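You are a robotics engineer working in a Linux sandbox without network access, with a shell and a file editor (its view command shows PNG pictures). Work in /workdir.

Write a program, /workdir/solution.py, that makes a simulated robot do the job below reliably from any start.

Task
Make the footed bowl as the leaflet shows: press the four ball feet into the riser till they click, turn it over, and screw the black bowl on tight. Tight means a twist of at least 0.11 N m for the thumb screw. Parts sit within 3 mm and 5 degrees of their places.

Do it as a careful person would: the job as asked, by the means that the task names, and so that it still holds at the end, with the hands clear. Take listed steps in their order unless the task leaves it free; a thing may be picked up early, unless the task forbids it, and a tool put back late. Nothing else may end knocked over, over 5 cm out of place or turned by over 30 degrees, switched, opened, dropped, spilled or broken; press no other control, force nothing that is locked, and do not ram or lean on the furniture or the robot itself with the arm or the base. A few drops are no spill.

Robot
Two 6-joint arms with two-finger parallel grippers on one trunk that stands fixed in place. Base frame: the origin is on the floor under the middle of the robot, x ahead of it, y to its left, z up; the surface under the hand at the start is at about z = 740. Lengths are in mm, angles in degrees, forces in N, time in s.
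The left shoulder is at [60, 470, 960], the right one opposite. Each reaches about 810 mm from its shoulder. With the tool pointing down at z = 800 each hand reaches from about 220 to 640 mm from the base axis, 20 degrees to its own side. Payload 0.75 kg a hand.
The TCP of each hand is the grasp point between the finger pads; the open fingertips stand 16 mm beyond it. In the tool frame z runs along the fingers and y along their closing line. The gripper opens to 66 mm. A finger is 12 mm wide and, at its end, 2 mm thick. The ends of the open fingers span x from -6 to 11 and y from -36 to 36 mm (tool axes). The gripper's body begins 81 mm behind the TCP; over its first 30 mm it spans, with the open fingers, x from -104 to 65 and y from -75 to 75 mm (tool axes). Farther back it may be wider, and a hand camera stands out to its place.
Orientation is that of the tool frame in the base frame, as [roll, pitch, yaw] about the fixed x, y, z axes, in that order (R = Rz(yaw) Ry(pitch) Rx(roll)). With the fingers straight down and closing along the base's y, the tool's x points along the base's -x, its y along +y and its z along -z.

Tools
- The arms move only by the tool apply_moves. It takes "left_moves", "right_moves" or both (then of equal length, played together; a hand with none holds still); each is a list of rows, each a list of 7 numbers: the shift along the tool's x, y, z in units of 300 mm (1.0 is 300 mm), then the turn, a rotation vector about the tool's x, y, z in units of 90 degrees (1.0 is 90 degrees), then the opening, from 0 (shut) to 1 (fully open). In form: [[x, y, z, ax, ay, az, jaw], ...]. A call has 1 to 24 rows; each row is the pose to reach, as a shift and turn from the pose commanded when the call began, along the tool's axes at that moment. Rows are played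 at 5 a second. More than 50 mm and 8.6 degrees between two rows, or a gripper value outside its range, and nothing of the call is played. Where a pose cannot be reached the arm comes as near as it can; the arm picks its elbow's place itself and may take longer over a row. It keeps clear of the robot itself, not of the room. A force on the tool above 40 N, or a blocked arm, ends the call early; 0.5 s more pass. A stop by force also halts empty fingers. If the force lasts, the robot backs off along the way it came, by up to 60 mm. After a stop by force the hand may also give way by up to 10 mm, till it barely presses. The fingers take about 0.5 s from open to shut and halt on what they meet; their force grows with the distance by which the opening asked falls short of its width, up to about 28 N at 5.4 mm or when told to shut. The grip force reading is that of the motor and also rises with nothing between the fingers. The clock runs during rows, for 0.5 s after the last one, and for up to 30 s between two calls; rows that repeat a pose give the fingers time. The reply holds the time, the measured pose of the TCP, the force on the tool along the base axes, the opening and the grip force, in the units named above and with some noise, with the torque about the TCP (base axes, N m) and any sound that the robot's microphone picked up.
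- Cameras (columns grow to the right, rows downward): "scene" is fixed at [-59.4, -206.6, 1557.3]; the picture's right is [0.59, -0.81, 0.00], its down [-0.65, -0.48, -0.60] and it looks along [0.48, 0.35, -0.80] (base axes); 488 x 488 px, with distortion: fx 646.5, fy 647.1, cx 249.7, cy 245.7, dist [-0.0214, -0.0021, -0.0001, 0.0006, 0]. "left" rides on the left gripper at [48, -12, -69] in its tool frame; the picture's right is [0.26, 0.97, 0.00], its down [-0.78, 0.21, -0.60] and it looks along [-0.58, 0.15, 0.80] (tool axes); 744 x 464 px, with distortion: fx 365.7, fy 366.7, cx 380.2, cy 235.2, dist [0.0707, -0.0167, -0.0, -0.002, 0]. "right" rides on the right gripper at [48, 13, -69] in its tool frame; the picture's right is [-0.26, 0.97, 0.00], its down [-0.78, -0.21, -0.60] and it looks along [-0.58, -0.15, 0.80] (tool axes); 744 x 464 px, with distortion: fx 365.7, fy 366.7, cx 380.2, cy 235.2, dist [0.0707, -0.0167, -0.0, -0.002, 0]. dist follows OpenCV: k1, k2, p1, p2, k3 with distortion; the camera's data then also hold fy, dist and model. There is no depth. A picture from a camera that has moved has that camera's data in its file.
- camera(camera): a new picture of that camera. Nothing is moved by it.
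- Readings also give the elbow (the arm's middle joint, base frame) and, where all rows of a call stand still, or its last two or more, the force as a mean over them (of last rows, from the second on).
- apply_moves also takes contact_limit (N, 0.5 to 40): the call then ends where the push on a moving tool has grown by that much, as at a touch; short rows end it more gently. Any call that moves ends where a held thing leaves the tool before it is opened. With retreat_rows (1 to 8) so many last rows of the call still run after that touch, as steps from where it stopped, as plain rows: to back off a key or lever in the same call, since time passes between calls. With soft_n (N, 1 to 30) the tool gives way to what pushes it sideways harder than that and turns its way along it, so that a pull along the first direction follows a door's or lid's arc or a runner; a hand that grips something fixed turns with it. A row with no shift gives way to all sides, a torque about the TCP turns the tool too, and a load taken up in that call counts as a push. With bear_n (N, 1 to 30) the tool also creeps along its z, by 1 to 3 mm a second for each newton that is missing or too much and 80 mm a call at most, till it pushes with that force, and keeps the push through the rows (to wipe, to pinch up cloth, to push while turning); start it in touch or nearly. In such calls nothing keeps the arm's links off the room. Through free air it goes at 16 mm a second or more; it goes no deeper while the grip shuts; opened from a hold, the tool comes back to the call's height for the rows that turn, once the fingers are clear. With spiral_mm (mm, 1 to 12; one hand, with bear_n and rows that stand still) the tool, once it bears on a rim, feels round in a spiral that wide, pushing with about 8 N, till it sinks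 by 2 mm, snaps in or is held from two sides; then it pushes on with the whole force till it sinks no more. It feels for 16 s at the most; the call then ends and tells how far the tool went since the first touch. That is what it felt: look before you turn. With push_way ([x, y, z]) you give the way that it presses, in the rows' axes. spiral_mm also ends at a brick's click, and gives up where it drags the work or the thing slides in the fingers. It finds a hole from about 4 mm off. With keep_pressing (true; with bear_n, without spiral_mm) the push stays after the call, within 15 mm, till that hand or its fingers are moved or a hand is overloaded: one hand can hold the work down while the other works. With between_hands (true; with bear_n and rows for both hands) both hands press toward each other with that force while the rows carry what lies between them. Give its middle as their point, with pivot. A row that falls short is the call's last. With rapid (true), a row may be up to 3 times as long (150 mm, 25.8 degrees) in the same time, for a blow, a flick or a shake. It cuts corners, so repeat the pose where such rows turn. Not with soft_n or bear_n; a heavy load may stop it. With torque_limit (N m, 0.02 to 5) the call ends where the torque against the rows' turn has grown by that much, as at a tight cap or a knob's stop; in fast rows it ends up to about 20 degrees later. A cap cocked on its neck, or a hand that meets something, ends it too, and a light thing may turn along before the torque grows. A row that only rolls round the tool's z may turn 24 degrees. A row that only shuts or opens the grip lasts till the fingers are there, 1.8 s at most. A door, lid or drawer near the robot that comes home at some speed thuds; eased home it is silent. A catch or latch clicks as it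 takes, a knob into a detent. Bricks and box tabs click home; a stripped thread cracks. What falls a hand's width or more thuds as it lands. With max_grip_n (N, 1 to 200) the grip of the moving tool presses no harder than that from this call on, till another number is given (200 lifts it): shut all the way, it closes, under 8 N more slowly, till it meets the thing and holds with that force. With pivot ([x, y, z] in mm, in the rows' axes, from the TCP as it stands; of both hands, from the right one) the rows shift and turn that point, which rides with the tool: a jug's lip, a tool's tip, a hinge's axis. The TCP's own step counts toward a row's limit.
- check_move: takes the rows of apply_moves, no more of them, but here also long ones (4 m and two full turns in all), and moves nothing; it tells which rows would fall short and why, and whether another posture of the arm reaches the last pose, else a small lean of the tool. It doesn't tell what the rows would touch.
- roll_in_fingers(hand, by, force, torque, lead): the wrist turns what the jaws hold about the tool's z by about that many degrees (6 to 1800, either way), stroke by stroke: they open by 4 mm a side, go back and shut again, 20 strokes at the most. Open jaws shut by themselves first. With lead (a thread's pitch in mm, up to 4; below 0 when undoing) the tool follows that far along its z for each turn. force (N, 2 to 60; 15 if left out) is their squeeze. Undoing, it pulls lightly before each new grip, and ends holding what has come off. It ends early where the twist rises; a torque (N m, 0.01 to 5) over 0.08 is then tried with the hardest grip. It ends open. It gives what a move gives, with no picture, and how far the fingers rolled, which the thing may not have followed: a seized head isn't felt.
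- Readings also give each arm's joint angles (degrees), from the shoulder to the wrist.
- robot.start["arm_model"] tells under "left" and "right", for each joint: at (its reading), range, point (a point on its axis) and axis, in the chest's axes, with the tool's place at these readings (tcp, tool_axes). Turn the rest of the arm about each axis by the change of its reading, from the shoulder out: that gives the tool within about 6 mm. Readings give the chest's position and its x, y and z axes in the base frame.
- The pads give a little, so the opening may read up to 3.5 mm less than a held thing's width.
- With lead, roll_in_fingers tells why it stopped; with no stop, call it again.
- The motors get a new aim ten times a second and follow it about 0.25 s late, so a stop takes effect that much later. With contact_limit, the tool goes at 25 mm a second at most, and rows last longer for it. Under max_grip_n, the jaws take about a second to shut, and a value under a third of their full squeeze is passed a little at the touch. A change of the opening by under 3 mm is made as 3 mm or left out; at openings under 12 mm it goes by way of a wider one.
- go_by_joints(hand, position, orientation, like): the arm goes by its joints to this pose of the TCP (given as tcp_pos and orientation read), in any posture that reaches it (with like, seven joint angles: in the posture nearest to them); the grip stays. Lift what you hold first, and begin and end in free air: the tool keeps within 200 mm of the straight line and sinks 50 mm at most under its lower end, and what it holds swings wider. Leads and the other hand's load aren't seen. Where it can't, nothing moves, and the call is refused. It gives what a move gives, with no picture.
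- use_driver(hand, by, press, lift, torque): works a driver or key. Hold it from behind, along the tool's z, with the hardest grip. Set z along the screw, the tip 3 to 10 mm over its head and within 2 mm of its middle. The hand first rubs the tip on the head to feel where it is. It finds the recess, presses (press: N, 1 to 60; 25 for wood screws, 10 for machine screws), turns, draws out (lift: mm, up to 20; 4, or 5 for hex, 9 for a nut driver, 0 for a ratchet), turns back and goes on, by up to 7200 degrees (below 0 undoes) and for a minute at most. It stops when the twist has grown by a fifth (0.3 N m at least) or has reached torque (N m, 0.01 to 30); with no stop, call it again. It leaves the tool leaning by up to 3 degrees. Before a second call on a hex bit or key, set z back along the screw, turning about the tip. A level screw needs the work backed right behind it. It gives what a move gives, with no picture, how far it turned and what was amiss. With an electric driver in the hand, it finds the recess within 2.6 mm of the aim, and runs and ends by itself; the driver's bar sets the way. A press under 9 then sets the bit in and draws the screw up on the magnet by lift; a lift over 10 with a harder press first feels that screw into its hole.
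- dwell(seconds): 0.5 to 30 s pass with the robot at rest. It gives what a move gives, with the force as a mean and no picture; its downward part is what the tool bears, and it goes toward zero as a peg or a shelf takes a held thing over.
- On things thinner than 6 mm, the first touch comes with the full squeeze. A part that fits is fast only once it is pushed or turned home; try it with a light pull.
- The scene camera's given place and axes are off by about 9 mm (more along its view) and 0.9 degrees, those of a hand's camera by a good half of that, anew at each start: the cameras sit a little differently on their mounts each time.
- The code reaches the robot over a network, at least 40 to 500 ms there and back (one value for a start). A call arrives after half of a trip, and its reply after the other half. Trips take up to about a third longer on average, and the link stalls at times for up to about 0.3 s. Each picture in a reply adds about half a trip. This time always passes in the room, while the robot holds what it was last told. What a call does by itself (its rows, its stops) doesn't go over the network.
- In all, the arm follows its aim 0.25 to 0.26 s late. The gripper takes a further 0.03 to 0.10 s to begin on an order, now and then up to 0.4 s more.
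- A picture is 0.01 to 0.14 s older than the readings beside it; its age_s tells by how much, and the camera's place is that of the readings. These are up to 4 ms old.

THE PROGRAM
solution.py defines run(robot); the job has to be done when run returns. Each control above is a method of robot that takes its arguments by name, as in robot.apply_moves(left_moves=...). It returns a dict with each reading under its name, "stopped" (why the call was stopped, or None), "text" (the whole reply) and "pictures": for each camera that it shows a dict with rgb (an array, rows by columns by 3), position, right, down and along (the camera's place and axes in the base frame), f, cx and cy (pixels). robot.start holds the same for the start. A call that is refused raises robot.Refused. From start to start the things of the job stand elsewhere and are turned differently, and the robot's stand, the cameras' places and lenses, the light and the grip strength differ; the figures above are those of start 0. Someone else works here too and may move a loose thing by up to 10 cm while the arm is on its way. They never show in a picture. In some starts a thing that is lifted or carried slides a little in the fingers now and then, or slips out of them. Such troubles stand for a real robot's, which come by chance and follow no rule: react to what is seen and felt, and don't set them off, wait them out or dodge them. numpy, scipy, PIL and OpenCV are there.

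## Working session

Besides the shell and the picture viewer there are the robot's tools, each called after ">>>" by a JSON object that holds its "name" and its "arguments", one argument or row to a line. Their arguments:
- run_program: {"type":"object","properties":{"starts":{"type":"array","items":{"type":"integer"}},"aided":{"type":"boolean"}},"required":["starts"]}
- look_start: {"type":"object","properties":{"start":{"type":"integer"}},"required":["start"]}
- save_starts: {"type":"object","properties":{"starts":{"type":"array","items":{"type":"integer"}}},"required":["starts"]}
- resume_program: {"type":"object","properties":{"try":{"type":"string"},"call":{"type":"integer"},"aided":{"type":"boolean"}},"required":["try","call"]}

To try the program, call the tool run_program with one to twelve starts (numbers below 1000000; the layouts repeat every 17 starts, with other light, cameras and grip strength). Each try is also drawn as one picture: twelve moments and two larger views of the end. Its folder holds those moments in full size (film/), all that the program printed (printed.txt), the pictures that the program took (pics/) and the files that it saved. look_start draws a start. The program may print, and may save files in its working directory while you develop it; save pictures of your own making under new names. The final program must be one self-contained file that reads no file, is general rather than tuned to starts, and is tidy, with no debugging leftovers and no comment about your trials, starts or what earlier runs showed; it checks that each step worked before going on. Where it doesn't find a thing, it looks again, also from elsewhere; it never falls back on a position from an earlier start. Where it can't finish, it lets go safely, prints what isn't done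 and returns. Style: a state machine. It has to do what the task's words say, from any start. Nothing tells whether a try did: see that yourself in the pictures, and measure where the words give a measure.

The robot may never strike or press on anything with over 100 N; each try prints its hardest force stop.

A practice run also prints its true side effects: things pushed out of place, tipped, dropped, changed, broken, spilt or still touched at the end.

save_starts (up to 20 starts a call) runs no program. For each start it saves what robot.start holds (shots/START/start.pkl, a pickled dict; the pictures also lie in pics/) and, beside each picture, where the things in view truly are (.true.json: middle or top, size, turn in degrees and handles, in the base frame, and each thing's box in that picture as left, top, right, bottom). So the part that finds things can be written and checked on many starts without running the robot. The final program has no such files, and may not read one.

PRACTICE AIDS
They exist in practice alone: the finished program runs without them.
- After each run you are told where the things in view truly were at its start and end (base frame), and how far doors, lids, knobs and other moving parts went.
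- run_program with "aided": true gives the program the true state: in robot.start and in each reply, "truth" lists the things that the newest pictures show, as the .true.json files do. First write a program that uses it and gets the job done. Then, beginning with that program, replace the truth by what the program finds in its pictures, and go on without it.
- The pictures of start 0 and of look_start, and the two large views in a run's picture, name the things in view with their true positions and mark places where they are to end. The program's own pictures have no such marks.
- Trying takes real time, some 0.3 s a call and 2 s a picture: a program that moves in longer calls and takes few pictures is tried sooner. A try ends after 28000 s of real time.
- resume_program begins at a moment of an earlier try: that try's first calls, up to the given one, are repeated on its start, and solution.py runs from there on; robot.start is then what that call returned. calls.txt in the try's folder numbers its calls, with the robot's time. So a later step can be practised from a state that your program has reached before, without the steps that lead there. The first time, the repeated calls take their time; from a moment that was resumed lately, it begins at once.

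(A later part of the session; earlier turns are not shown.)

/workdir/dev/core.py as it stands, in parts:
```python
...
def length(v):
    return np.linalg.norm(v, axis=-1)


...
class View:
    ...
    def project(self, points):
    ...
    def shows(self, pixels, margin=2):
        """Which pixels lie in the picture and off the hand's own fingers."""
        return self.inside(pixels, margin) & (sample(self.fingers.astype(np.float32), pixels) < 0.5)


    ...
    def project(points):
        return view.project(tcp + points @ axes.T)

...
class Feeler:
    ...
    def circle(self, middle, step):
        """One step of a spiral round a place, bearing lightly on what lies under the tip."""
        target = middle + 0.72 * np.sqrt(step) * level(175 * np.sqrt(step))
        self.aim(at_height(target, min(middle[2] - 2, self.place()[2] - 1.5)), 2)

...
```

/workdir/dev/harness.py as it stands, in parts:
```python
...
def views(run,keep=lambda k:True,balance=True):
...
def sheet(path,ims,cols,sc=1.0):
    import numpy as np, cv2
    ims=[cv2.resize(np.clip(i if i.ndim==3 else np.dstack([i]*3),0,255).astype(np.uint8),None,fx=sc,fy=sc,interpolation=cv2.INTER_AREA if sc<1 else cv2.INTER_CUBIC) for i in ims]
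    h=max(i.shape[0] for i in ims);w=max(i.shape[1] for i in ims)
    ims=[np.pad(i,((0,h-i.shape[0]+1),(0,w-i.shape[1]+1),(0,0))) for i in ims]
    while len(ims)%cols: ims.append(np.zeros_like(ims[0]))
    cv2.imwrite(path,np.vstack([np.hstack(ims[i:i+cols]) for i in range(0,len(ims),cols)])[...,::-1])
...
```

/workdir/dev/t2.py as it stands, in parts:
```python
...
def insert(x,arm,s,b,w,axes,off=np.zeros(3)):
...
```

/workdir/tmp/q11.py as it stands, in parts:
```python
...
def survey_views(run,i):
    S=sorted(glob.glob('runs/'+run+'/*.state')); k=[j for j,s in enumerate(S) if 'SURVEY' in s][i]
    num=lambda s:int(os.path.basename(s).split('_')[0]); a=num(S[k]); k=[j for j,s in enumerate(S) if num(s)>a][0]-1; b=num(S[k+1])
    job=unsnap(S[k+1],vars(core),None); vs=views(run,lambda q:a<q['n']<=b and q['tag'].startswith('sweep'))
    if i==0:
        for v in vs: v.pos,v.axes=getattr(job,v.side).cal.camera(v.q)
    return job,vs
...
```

```bash
cd /workdir; grep -E 'Setback|^gold|^foot|SURVEY|^riser|pushed|not in|in after' runs/045_start62/trace.txt | sed -E 's/ +/ /g' | cut -c1-130 | sed -n '3,48p'; cat > tmp/q14.py <<'E'
import sys; sys.path.insert(0,'tmp')
from q11 import *
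ims=[]
job,vs=survey_views('045_start62',1); p=np.array([533,3,761.])
for v in vs:
    c=v.project(p)
    if v.shows(c,5) and length(p-v.pos)<480:
        x,y=c.astype(int); im=np.pad(v.rgb,((80,80),(80,80),(0,0)))[y:y+160,x:x+160].astype(np.uint8).copy(); cv2.circle(im,(80,80),2,(255,0,255),-1); ims.append(cv2.resize(im,None,fx=1.5,fy=1.5))
ims=(ims+[np.zeros((240,240,3))]*6)[:6]
vs=views('045_start62',lambda k:k['tag']=='look_at<check_riser')
sheet('tmp/b.png',[v.rgb for v in vs[:6]],3,0.66); b=cv2.imread('tmp/b.png'); sheet('tmp/a.png',ims,6); a=cv2.imread('tmp/a.png'); w=max(a.shape[1],b.shape[1])
cv2.imwrite('tmp/a.png',np.vstack([np.pad(i,((0,0),(0,w-i.shape[1]),(0,0))) for i in (a,b)]))
E
python3 tmp/q14.py
```

```text
gold [ 490.4 -173.8 761.1] [ 550.7 -172.5 761.1] [ 479.2 -113.1 780. ] [320.2 -76.1 761.1] [ 317.1 -226.2 752.1]
riser [430.2 72.4 767. ] 45.0 [False False False False] True []
foot [321.1 -76. 761.1] tilt 82 heading -29 left carry lean 24 gap 13.0 cost 0.7
foot [279.8 -7.5 761.1] tilt 86 heading -106 left fit lean 40 gap 12.7 cost 0.3
 not in [ 2.4 -0.3 -1.4]
 not in [ 0.3 -0.4 -0.9]
 not in [ 1. -0.2 -1. ]
 not in [ 1.2 -0.8 -1. ]
 not in [ 1.8 -1.1 -1.5]
 not in [2.1 0. 0.1]
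 in after 0 [ 4. 0.5 -8.4]
 pushed 21 False [ 9.2 -0.9 32.1] [458. 49. 779.3]
Setback in check_riser: the riser is not where it was
-- SURVEY #201 t336
riser [405. 75. 767.] 0.8566528190144156
gold [ 479.6 -117.7 780. ] [ 315.8 -226.1 752.1] [ 550.4 -170.5 761.1] [ 491.7 -173.9 761.1]
riser [407.2 77. 767. ] 41.0 [False False False False] True []
foot [ 317.7 -227.2 752.1] tilt 84 heading -107 right carry lean 0 gap 15.3 cost 0.2
foot [280.5 -10.9 761.1] tilt 68 heading -151 left fit lean 28 gap 12.7 cost -0.3
 in after 0 [ 1.8 -2.3 -9.9]
 pushed 33 True [ 4.6 -2.1 17.8] [431.3 47.4 777.4]
riser [402.9 74.4 767. ] 41.0 [False False False True] True []
foot [ 491.2 -173.4 761.1] tilt 83 heading 120 right carry lean 0 gap 10.7 cost 0.0
foot [308.8 22.9 761.1] tilt 82 heading -134 left fit lean 36 gap 6.2 cost 0.6
 in after 0 [ 0.6 -0.3 -9.2]
 pushed 18 True [ 2.5 -3.8 9.3] [373.6 51.5 777.7]
riser [401. 77.9 767. ] 41.5 [False False True True] True []
foot [ 549.9 -170.2 761.1] tilt 83 heading -38 right carry lean 24 gap 13.4 cost 0.9
foot [283.7 53.3 761.1] tilt 69 heading 114 left fit lean 22 gap 12.9 cost 0.6
 in after 0 [-0.4 0.3 -9.4]
 pushed 24 True [ 3.8 -4.1 12.2] [427.4 105.4 777.2]
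riser [398.5 81.3 767. ] 42.5 [ True False True True] True []
Setback in take_foot: no loose foot was seen
-- SURVEY #437 t818
riser [400. 80. 767.] 0.8880539083094509
gold [ 479. -119.5 780. ]
riser [398.6 81.3 767. ] 42.5 [ True False True True] True []
Setback in take_foot: no loose foot was seen
-- SURVEY #464 t883
riser [400. 80. 767.] 0.8868626466296888
gold [ 479.5 -117.9 780. ] [538.3 4.3 761.1]
riser [398.6 81.2 767. ] 42.5 [ True False True True] True []
foot [535.9 1. 761.1] tilt 82 heading -104 left carry lean 45 gap 11.0 cost 2.9
foot [428.9 191.2 761.1] tilt 84 heading 17 left fit lean 40 gap 9.3 cost 0.1
 in after 1 [-0.2 -0.2 -9.9]
 pushed 27 True [ 3.7 -5.3 14.5] [371.1 112. 777.3]
```

View /workdir/tmp/a.png

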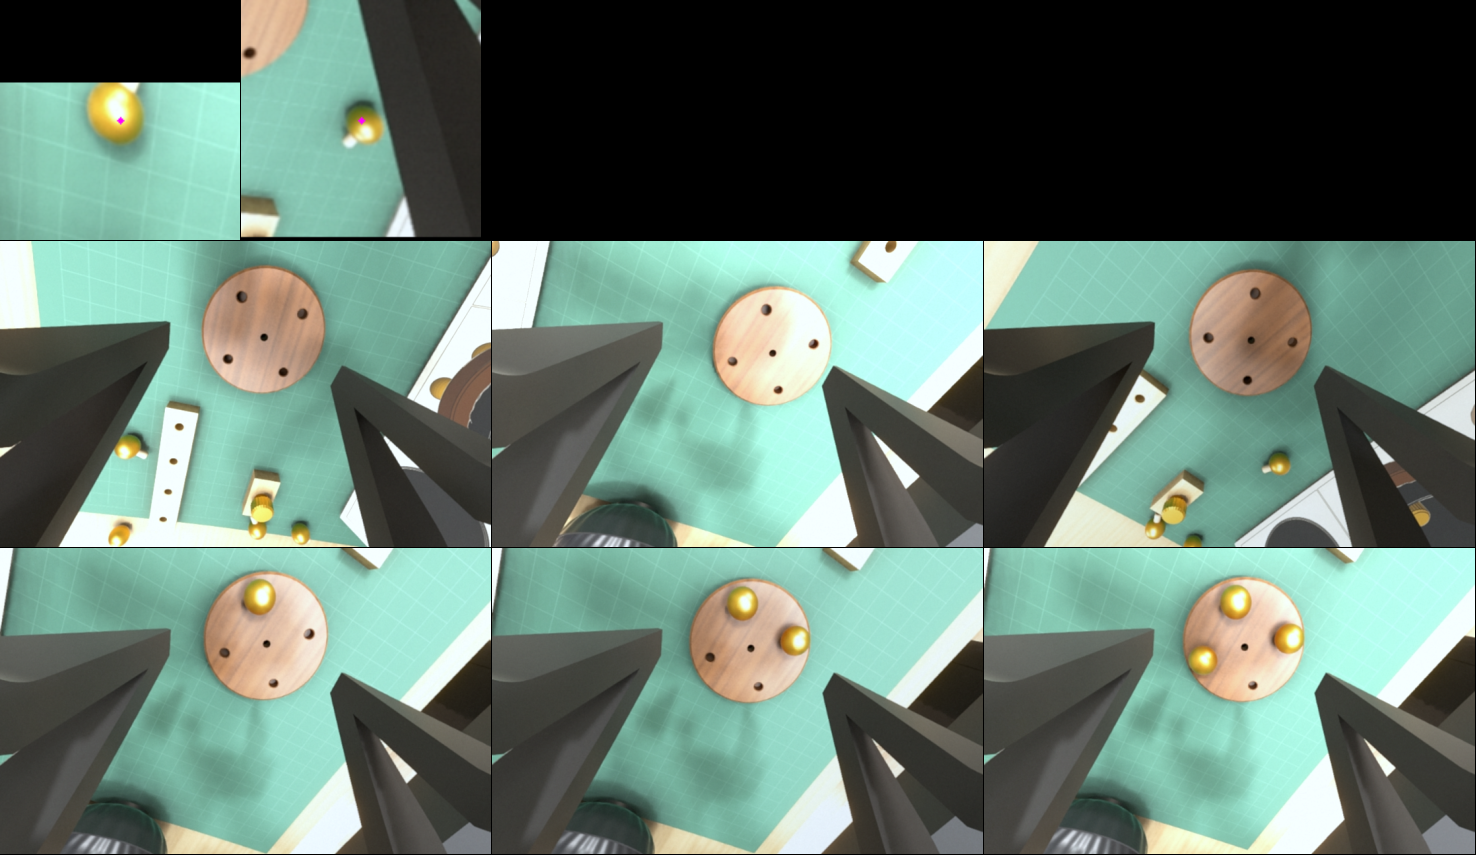

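```bash
cd /workdir; sed -n '/FIT_FOOT/,/CHECK_RISER/p' runs/045_start62/trace.txt | sed -E 's/ +/ /g' | cut -c1-130 | head -28; grep -B1 -m1 FIT_FOOT runs/045_start62/trace.txt; cat > tmp/q15.py <<'E'
import sys; sys.path.insert(0,'tmp')
from q11 import *
vs=views('045_start62',lambda k:'fit_foot' in k['tag'] and k['n']<200)
sheet('tmp/a.png',[v.rgb[:260,240:540] for v in vs[:8]],4,1.3)
E
python3 tmp/q15.py; grep -A12 -m1 TURN_OVER runs/045_start64/trace.txt | sed -E 's/ +/ /g' | cut -c1-130
```

```text
-- FIT_FOOT #81 t166
 socket [456.1 45.2 767. ] gap 32.9 cost 0.3
 hole [456. 45.2 767. ]
 in hand [ 4. 0.5 10.2] [ 5.6 -0. 7.2] alpha 37.8 side 0.7 score 1.1
 not in [ 2.4 -0.3 -1.4]
 hole [454.6 45.5 767. ]
 in hand [ 3.9 0.6 10.1] [5.6 0. 7. ] alpha 43.8 side 3.3 score 1.2
 not in [ 0.3 -0.4 -0.9]
 hole [453.8 45.5 767. ]
 in hand [ 3.9 0.7 10.1] [5.5 0.1 7. ] alpha 46.2 side 3.7 score 1.3
 not in [ 1. -0.2 -1. ]
 hole [452.7 45.9 767. ]
 in hand [ 3.7 0.6 10. ] [4. 0.5 9.4] alpha 53.2 side 5.0 score 1.0
 not in [ 1.2 -0.8 -1. ]
 hole [451.3 46.2 767. ]
 in hand [3.2 0.6 9.8] [3.5 0.5 9.3] alpha 57.4 side 8.5 score 1.3
 not in [ 1.8 -1.1 -1.5]
 hole [451. 46.2 767. ]
 in hand [2.7 0.5 9.5] [2.9 0.4 9.2] alpha 60.9 side 11.6 score 1.4
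 not in [2.1 0. 0.1]
 hole [450.2 46. 767. ]
 in hand [2.5 0.4 9.4] [2.2 0.5 9.9] alpha 63.1 side 12.9 score 1.4
 in after 0 [ 4. 0.5 -8.4]
 pushed 21 False [ 9.2 -0.9 32.1] [458. 49. 779.3]
-- CHECK_RISER #198 t330
-- FIT_FOOT #265 t480
 socket [431.1 47.9 767. ] gap 33.9 cost 0.2
 hole [431. 47.8 767. ]
   in hand [ 4.   0.5 10.2] [ 5.6 -0.1  7. ] alpha 40.0 side 0.8 score 2.1
-- FIT_FOOT #81 t166
-- TURN_OVER #361 t771
 tip onto [336.1 98. 754. ] -90 cost 7.9 ball [441.5 -10.2 778. ] lean 12
-- CHECK_TOP #374 t815
Setback in check_top: the riser does not stand on its feet
-- RECOVER #377 t822
-- SURVEY #377 t822
left 6 views 6 on grid 4 unseen 0 18
right 5 views 5 on grid 4 unseen 0 8
bowl [460. 180. 799.] 0.9832260797421135
riser [340. 150. 767.] 0.9397327821425817
gold [ 477.8 -173.6 780. ]
-- CHECK_RISER #400 t872
riser [340.4 152.5 767. ] 88.0 [ True True True True] True []
```

View /workdir/tmp/a.png

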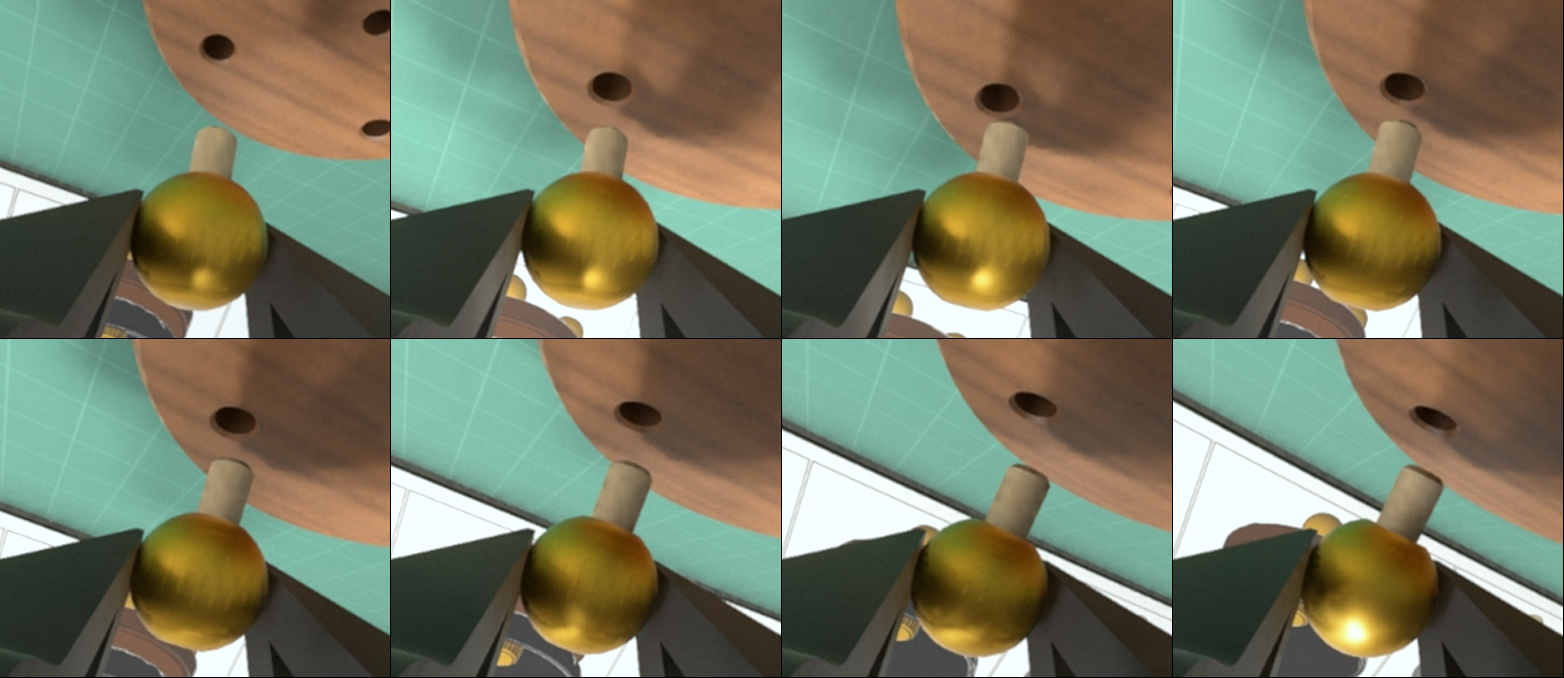

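```bash
cd /workdir; wc -l parts/*.py; cat parts/20_view.py; cat dev/tail.py; cat dev/harness.py
```

```text
   209 parts/10_base.py
   234 parts/20_view.py
   147 parts/30_things.py
   125 parts/32_riser.py
   179 parts/34_bowl.py
   369 parts/40_arm.py
   239 parts/50_room.py
  1119 parts/60_job.py
  2621 total

# ------------------------------------------------------------------ pictures

class View:
    """A picture together with the place and the lens of its camera."""

    def __init__(self, picture, balance=1.0):
        self.rgb = np.minimum(np.multiply(picture["rgb"], balance), 255).astype(np.float32)
        self.pos = np.array(picture["position"], float)
        u, _, vt = np.linalg.svd(np.array([picture["right"], picture["down"], picture["along"]], float).T)
        self.axes = u @ vt
        self.lens = np.array([[picture["f"], 0, picture["cx"]],
                              [0, picture.get("fy", picture["f"]), picture["cy"]], [0, 0, 1.0]])
        self.dist = np.array(picture.get("dist", np.zeros(5)), float)
        self.soft = cv2.GaussianBlur(self.rgb, (0, 0), 1.0)
        self.light = cv2.GaussianBlur(255 * (self.rgb / 255) ** 2.2, (0, 0), 1.0)
        self.fingers = np.zeros(self.rgb.shape[:2], bool)

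    def project(self, points):
        c = (np.asarray(points, float) - self.pos) @ self.axes
        depth = np.maximum(c[..., 2], 1e-3)
        x, y = np.clip(c[..., 0] / depth, -1.7, 1.7), np.clip(c[..., 1] / depth, -1.7, 1.7)
        r = x * x + y * y
        k1, k2, p1, p2, k3 = self.dist
        gain = 1 + r * (k1 + r * (k2 + r * k3))
        u = x * gain + 2 * p1 * x * y + p2 * (r + 2 * x * x)
        v = y * gain + p1 * (r + 2 * y * y) + 2 * p2 * x * y
        return np.stack([self.lens[0, 0] * u + self.lens[0, 2], self.lens[1, 1] * v + self.lens[1, 2]], -1)

    def rays(self, pixels):
        pixels = np.asarray(pixels, float)
        flat = cv2.undistortPoints(pixels.reshape(-1, 1, 2), self.lens, self.dist).reshape(pixels.shape)
        return unit(np.concatenate([flat, np.ones_like(flat[..., :1])], -1)) @ self.axes.T

    def on_level(self, pixels, z):
        """Where the pixels' rays meet the level plane at height z."""
        d = self.rays(pixels)
        return self.pos + d * ((z - self.pos[2]) / np.minimum(d[..., 2], -1e-3))[..., None]

    def pixels_per_mm(self, point):
        return self.lens[0, 0] / max((point - self.pos) @ self.axes[:, 2], 1.0)

    def inside(self, pixels, margin=2):
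        h, w = self.rgb.shape[:2]
        u, v = pixels[..., 0], pixels[..., 1]
        return (u >= margin) & (u <= w - 1 - margin) & (v >= margin) & (v <= h - 1 - margin)

    def shows(self, pixels, margin=2):
        """Which pixels lie in the picture and off the hand's own fingers."""
        return self.inside(pixels, margin) & (sample(self.fingers.astype(np.float32), pixels) < 0.5)


def sample(image, pixels):
    """Bilinear values of an image at an array of (column, row) places."""
    flat = np.asarray(pixels, float).reshape(-1, 2)
    planes = image[..., None] if image.ndim == 2 else image
    values = [ndimage.map_coordinates(planes[..., k], flat[:, ::-1].T, order=1, mode="nearest")
              for k in range(planes.shape[2])]
    return np.stack(values, -1).reshape(np.shape(pixels)[:-1] + image.shape[2:])


def meet(sights):
    """The point nearest to the lines of sight of (view, point) pairs."""
    sideways = [np.eye(3) - np.outer(*[unit(point - view.pos)] * 2) for view, point in sights]
    return np.linalg.solve(sum(sideways), sum(m @ view.pos for m, (view, _) in zip(sideways, sights)))


def seek_edges(image, pixels, normals, reach):
    """Along each normal, the steepest rise of a grey image or change of a colour one, and its size."""
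    steps = np.arange(-reach - 0.5, reach + 0.6, 0.5)
    profile = sample(image, pixels[:, None] + steps[:, None] * normals[:, None])
    slope = profile[:, 2:] - profile[:, :-2]
    if image.ndim == 3:
        slope = length(slope)
    best = np.clip(slope.argmax(1), 1, slope.shape[1] - 2)
    rows = np.arange(len(best))
    a, b, c = (slope[rows, best + k] for k in (-1, 0, 1))
    shift = steps[best + 1] + 0.25 * np.clip((a - c) / np.minimum(a - 2 * b + c, -1e-6), -2, 2)
    return pixels + shift[:, None] * normals, np.where(b >= np.maximum(a, c), b, 0.0)


def mat_mask(view):
    red, green, blue = np.moveaxis(cv2.GaussianBlur(view.rgb, (0, 0), 2.0), -1, 0)
    return (green > 1.15 * red) & (green > 45) & (green > 0.98 * blue) & (blue > 0.65 * green)


# ------------------------------------------------------------ the mat's grid

def grid_lines(view, border):
    """Points on the mat's pale lines, left of y = border: their rays, the normals of the lines' planes, weights."""
    grey = np.log(view.rgb.mean(2) + 5)
    gx, gy, xx, xy, yy = (ndimage.gaussian_filter(grey, 1.6, order=o)
                          for o in ((0, 1), (1, 0), (0, 2), (1, 1), (2, 0)))
    mat = ndimage.binary_erosion(mat_mask(view) & ~view.fingers, iterations=6)
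    if mat.sum() < 3000:
        return None
    spread = np.hypot((xx - yy) / 2, xy)
    ridge, along = spread - (xx + yy) / 2, spread + (xx + yy) / 2
    tilt = 0.5 * np.arctan2(2 * xy, xx - yy) + np.pi / 2
    nx, ny = np.cos(tilt), np.sin(tilt)
    off = (gx * nx + gy * ny) / np.maximum(ridge, 1e-9)
    floor = max(0.0015, 3.5 * np.median(np.abs(xx[mat])))
    rows, cols = np.nonzero(mat & (ridge > floor) & (np.abs(along) < 0.45 * ridge) & (np.abs(off) < 0.6))
    if len(rows) < 150:
        return None
    keep = slice(None, None, len(rows) // 3000 + 1)
    at = rows[keep], cols[keep]
    pixels = np.c_[at[1] + off[at] * nx[at], at[0] + off[at] * ny[at]]
    rays = view.rays(pixels)
    planes = unit(np.cross(rays, view.rays(pixels + np.c_[-ny[at], nx[at]])))
    weight = np.minimum(ridge[at], np.percentile(ridge[at], 70))
    steep = (rays[:, 2] < -0.3) & (view.on_level(pixels, MAT_Z)[:, 1] > border)
    if steep.sum() < 150:
        return None
    return rays[steep] @ view.axes, planes[steep] @ view.axes, weight[steep] / weight[steep].mean()


def grid_heading(view, lines):
    """The heading of the mat's lines, within 45 degrees of straight ahead."""
    _, planes, weight = lines
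    normal = planes @ view.axes.T
    return np.degrees(np.angle(np.sum(weight * np.exp(4j * np.arctan2(-normal[:, 0], normal[:, 1]))))) / 4


def fit_grid(lines, pos, axes, spread):
    """Correct a camera's pose in the grid's frame, given with its covariance.

    Returns the correction (shift, turn) and the covariance left, or None.
    """
    rays, planes, weight = lines
    prior = np.linalg.inv(spread)
    twist = np.zeros(3)
    for scale in (0.15, 0.1, 0.07, 0.05, 0.04, 0.04):
        normal = planes @ (turn(twist) @ axes).T
        runs = (np.abs(normal[:, 1]) < np.abs(normal[:, 0])).astype(int)
        miss = normal[np.arange(len(runs)), runs]
        j = np.radians(np.cross(normal, np.eye(3)[runs]))
        w = weight / (1 + (miss / scale) ** 2) ** 2 / 0.15 ** 2
        hold = np.linalg.inv(spread[3:, 3:])
        twist -= np.linalg.solve(j.T @ (j * w[:, None]) + hold, j.T @ (w * miss) + hold @ twist)
    straight = np.abs(miss) < 0.15
    if straight.sum() < 120:
        return None
    rays, weight, fixed = rays[straight], weight[straight], 1 - runs[straight]
    rows = np.arange(len(rays))

    d = rays @ (turn(twist) @ axes).T
    slope = d[rows, fixed] / -d[:, 2]
    band = 3 * np.sqrt(spread[2, 2]) + 1
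    heights = pos[2] + np.arange(-band, band, 0.25)
    waves = weight * np.exp(2j * np.pi * (pos[fixed] + heights[:, None] * slope) / GRID_PITCH)
    sums = np.stack([waves[:, fixed == k].sum(1) for k in (0, 1)], 1)
    best = np.abs(sums).sum(1).argmax()
    if np.abs(sums[best]).sum() < 0.45 * weight.sum():
        return None
    x = np.r_[-np.angle(sums[best]) * GRID_PITCH / (2 * np.pi), heights[best] - pos[2], twist]

    for scale in (4, 3, 2, 1.5, 1, 1, 0.8, 0.8):
        d = rays @ (turn(x[3:]) @ axes).T
        height = pos[2] + x[2]
        slope = d[rows, fixed] / -d[:, 2]
        miss = (pos[fixed] + x[fixed] + height * slope + GRID_PITCH / 2) % GRID_PITCH - GRID_PITCH / 2
        pull = height * (np.eye(3)[fixed] + slope[:, None] * UP) / -d[:, 2:]
        pixel = length(pull) / 366
        j = np.c_[fixed == 0, fixed == 1, slope, np.radians(np.cross(d, pull))] / pixel[:, None]
        miss = miss / pixel
        w = weight / (1 + (miss / scale) ** 2) ** 2 / 3.0 ** 2
        known = j.T @ (j * w[:, None]) + prior
        x -= np.linalg.solve(known, j.T @ (w * miss) + prior @ x)
    if np.average(np.abs(miss) < 1.2, weights=weight) < 0.5 or x @ prior @ x > 80:
        return None
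    return x, np.linalg.inv(known)


# ---------------------------------------------------------------- fingertips

def fingertip_edges(width):
    """Points on the outline of both fingertips as the hand camera sees it, and the outline's way."""
    points, ways = [], []
    for s in (-1, 1):
        corner = np.array([-1.2, s * width / 2, 16])
        for run, steps, sense in (([10, 0, 0], np.linspace(0.15, 0.8, 8), -s),
                                  ([-7.95, s * 2.2, -22], np.linspace(0.06, 0.8, 10), s)):
            points.append(corner + np.outer(steps, run))
            ways.append(np.tile(sense * unit(run), (len(steps), 1)))
    return np.vstack(points), np.vstack(ways)


def fit_fingertips(view, tcp, axes, width):
    """How far the camera sits from its assumed place on the hand (tool axes), or None."""
    points, ways = fingertip_edges(width)

    def outline(shift):
        return view.project(tcp + (points - shift[..., None, :]) @ axes.T)

    way = unit(view.project(tcp + (points + ways) @ axes.T) - outline(np.zeros(3)))
    normals = np.c_[-way[:, 1], way[:, 0]]
    bright = view.soft.max(2)
    side, deep = np.arange(-10, 10.1, 1.25), np.arange(-20, 20.1, 2.0)
    shifts = np.stack(np.meshgrid(side, side, deep), -1).reshape(-1, 3) @ (axes.T @ view.axes).T
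    pixels, grey = outline(shifts), np.log(bright + 10)
    contrast = np.clip(sample(grey, pixels + 4 * normals) - sample(grey, pixels - 4 * normals), -0.7, 0.7)
    shift = shifts[contrast.mean(1).argmax()]
    for reach in (7, 4, 3):
        edges, size = seek_edges(bright, outline(shift), normals, reach)
        fit = least_squares(lambda s: np.sum((outline(s) - edges) * normals, 1) * (size > 6),
                            shift, loss="cauchy", f_scale=0.7)
        shift = fit.x
    agree = ((np.abs(fit.fun) < 1.2) & (size > 6)).reshape(2, -1).mean(1)
    return shift if agree.min() > 0.8 else None


FINGER_SHAPE = np.array([[9.3, -0.3, 16.5], [-1.8, -0.3, 16.5], [9.3, 2, 16.5], [-10, 1.7, -6], [19, 14, -22],
                         [-24, 5, -42], [27, 3, -45], [26, 22, -42]])
KNUCKLE_SHAPE = np.array([[x, y, z] for x, z in ((30, -42), (30, -62), (-24, -42)) for y in (0, 28)])
FINGER_TINT = np.array([0.01, 0.0, -0.1])       # the logarithms of their red, green and blue over their green


def white_balance(view, fingers):
    """The gains that take a camera's colour cast out, going by the grey of its own fingers."""
    colours = np.log(view.soft[ndimage.binary_erosion(fingers, iterations=8)] + 0.5)
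    cast = np.median(colours - colours[:, 1:2], 0) - FINGER_TINT
    return np.exp(0.85 * (cast.mean() - cast))


def finger_mask(view, tcp, axes, width):
    """The pixels that the hand's own fingers cover."""
    mask = np.zeros(view.rgb.shape[:2], np.uint8)
    for s in (-1, 1):
        for shape in (FINGER_SHAPE, KNUCKLE_SHAPE):
            corners = view.project(tcp + ((shape + [0, width / 2, 0]) * [1, s, 1]) @ axes.T)
            cv2.fillConvexPoly(mask, cv2.convexHull(corners.astype(np.int32)), 1)
    return mask.astype(bool)

import sys; sys.path.insert(0,'/workdir/dev')
from harness import Logged, snap, unsnap
import traceback, time, builtins
np.set_printoptions(precision=1,suppress=True,linewidth=200)
RESUME=None; STOP=None; _trace=open('trace.txt','w'); _brief=[]
def print(*a):
    builtins.print(*a,file=_trace,flush=True); s=' '.join(map(str,a))
    if s.startswith(('Setback','Not done','Traceback','Done','!')): _brief.append(s[-700:] if s.startswith('Trace') else s[:130])
_look=Arm.look
def look(arm):
    v=_look(arm); w=copy.copy(v); w.rgb=v.rgb.astype(np.uint8); del w.soft, w.light
    f=sys._getframe(1); tag=f.f_code.co_name+'<'+f.f_back.f_code.co_name
    arm.robot.note('view',dict(tag=tag,side=arm.side,v=w.__dict__,truth=arm.robot.truth,width=arm.width,n=arm.robot.n,frame=arm.cal.frame(arm.cal.x),fits=(arm.cal.grid_fits,arm.cal.finger_fits))); return v
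Arm.look=look
class Halt(Exception): pass
def entering(job,state):
    n=job.robot.n; print('--',state.name,'#%d'%n,'t%.0f'%job.robot.t); snap('%03d_%s.state'%(n,state.name),job,globals())
    if state.name==STOP: raise Halt
def probe(job,arm,tag,names=('round riser',),point=None):
    if job.robot.start.get('truth') is None: return
    arm.look(); p,R=arm.pose()
    print('   .',tag,'#%d'%job.robot.n,p+R@(BALL_GRIP if point is None else point),'F',arm.reading('wrist_force'),'w',arm.width,[(t['centre'],t['tilt'],t['yaw']) for t in job.robot.truth if t['name'] in names])
Job.entering=entering; Job.probe=probe
def run(robot):
    robot=Logged(robot)
    if RESUME:
        job=unsnap('/workdir/runs/'+RESUME+'.state',globals(),robot); robot.n=int(RESUME.split('/')[1].split('_')[0])
        if 'PATCH' in globals(): PATCH(job)
        first=State[RESUME.split('/')[1].split('_',1)[1]]
        def once(): del job.survey; return first
        if 'EXPERIMENT' not in globals(): job.survey=once
        Job.entering=lambda j,s: None if 'survey' in j.__dict__ else entering(j,s)
    else: job=Job(robot)
    try: EXPERIMENT(job) if 'EXPERIMENT' in globals() else job.run()
    except Halt: pass
    except Exception: print(traceback.format_exc())
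    builtins.print('\n'.join(_brief[-6:]))
import pickle, time
class Logged:
    """wraps the robot, logs every call"""
    def __init__(s,robot):
        s._r=robot; s.start=robot.start; s.Refused=robot.Refused; s.f=open('log.pkl','wb'); s.n=0; s.truth=robot.start.get('truth'); s.t=0
        pickle.dump(('start',{},robot.start),s.f)
    def note(s,kind,obj): pickle.dump(('note:'+kind,obj,None),s.f); s.f.flush()
    def __getattr__(s,name):
        f=getattr(s._r,name)
        def g(**k):
            s.n+=1
            try: r=f(**k)
            except s.Refused as e:
                pickle.dump((name,k,{'refused':str(e)}),s.f); print('REFUSED',name,e); raise
            if r.get('truth'): s.truth=r['truth']
            s.t=r.get('time',s.t)
            pickle.dump((name,k,{a:b for a,b in r.items() if a!='pictures'}),s.f); s.f.flush(); return r
        return g
    def thing(s,n): return [t for t in s.truth if t['name']==n]
def load(run):
    with open(f'/workdir/runs/{run}/log.pkl','rb') as f:
        while True:
            try: yield pickle.load(f)
            except (EOFError,pickle.UnpicklingError): return
def views(run,keep=lambda k:True,balance=True):
    import numpy as np, cv2, core, functools
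    class V(core.View):
        rgb=functools.cached_property(lambda v:np.minimum(v.raw*v.gain,255).astype(np.float32))
        soft=functools.cached_property(lambda v:cv2.GaussianBlur(v.rgb,(0,0),1.0))
        light=functools.cached_property(lambda v:cv2.GaussianBlur(255*(v.rgb/255)**2.2,(0,0),1.0))
    out=[]; gains={}
    for name,k,r in load(run):
        if name=='start' and balance and int(run[:3])<=44:
            class R: start=r
            try: gains={s:core.Arm(R,s,dict(r)).balance for s in ('left','right')}
            except Exception: pass
        if name=='note:view' and keep(k):
            v=V.__new__(V); d=k.pop('v'); v.raw=d.pop('rgb'); v.__dict__.update(d)
            v.gain=gains.get(k['side'],1.0); v.tag=k['tag']; v.side=k['side']; v.truth=k['truth']; v.info=k; out.append(v)
    return out
def sheet(path,ims,cols,sc=1.0):
    import numpy as np, cv2
    ims=[cv2.resize(np.clip(i if i.ndim==3 else np.dstack([i]*3),0,255).astype(np.uint8),None,fx=sc,fy=sc,interpolation=cv2.INTER_AREA if sc<1 else cv2.INTER_CUBIC) for i in ims]
    h=max(i.shape[0] for i in ims);w=max(i.shape[1] for i in ims)
    ims=[np.pad(i,((0,h-i.shape[0]+1),(0,w-i.shape[1]+1),(0,0))) for i in ims]
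    while len(ims)%cols: ims.append(np.zeros_like(ims[0]))
    cv2.imwrite(path,np.vstack([np.hstack(ims[i:i+cols]) for i in range(0,len(ims),cols)])[...,::-1])
def snap(path,obj,G):
    class P(pickle.Pickler):
        def persistent_id(s,o):
            if isinstance(o,Logged): return ('robot',)
            if isinstance(o,type) and G.get(o.__name__) is o and o.__module__ in('<run_path>','core'): return ('class',o.__name__)
    with open(path,'wb') as f: P(f).dump(obj)
def unsnap(path,G,robot):
    class U(pickle.Unpickler):
        def persistent_load(s,p): return robot if p[0]=='robot' else G[p[1]]
    with open(path,'rb') as f: return U(f).load()
def joint_log(run,side='left',aimed=None):
    """per apply_moves: n, q, command, torque, reply"""
    import numpy as np, core
    from core import Arm, linkage, joints_at, jacobian, turn
    L=list(load(run)); st=L[0][2]
    class R: start=st
    rd=dict(st); a=Arm(R,side,rd); c=a.aimed if aimed is None else aimed; n=0; out=[]
    for name,k,r in L[1:]:
        if name.startswith('note'): continue
        n+=1
        if name=='go_by_joints' and k['hand']==side and 'refused' not in r: c=np.delete(np.array(k['like']),2)
        if name!='apply_moves' or side+'_moves' not in k or 'refused' in r: continue
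        p,Rm=linkage(side,c)[:2]
        cs=[c]
        for row in k[side+'_moves']:
            c=joints_at(side,p+Rm@np.array(row[:3])*300,Rm@turn(np.array(row[3:6])*90),c); cs.append(c)
        rd.update(r); q=a.q; J=jacobian(side,q)
        F=np.array(r.get(side+'_mean force',r[side+'_wrist_force'])); M=np.array(r[side+'_moment'])
        tau=np.degrees(J[:3].T@np.array(r[side+'_wrist_force']))/1000+J[3:].T@M
        out.append(dict(cs=np.array(cs),n=n,q=q,c=c,tau=tau,sag=a.sag(q),F=F,r=r,k=k))
    return out
def scatter(X,Y,W=None,title='',size=300,line=False):
    import numpy as np, cv2
    X=np.array(X,float);Y=np.array(Y,float); im=np.full((size,size,3),255,np.uint8)
    f=lambda v,A:(v-A.min())/max(np.ptp(A),1e-9)*(size-50)+35
    for A,h in ((X,0),(Y,1)):
        st=10**np.floor(np.log10(max(np.ptp(A),1e-9))); st*=0.2 if np.ptp(A)/st<1.6 else 0.5 if np.ptp(A)/st<4 else 1
        for t in np.arange(np.ceil(A.min()/st),np.floor(A.max()/st)+1)*st:
            p=int(f(t,A))
            if h: cv2.line(im,(30,size-p),(size,size-p),(220,)*3); cv2.putText(im,'%g'%round(t,4),(0,size-p),0,.35,(0,0,0))
            else: cv2.line(im,(p,0),(p,size-25),(220,)*3); cv2.putText(im,'%g'%round(t,4),(p-8,size-10),0,.35,(0,0,0))
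    P=[(int(f(x,X)),size-int(f(y,Y))) for x,y in zip(X,Y)]
    for i,p in enumerate(P):
        w=0 if W is None else W[i]; cv2.circle(im,p,2 if line else 3,(int(255*max(w,0)),int(160*(1-abs(w))),int(255*max(-w,0))),-1)
        if line and i: cv2.line(im,P[i-1],p,(120,)*3)
    cv2.putText(im,title,(40,12),0,.45,(0,0,0)); return im
```

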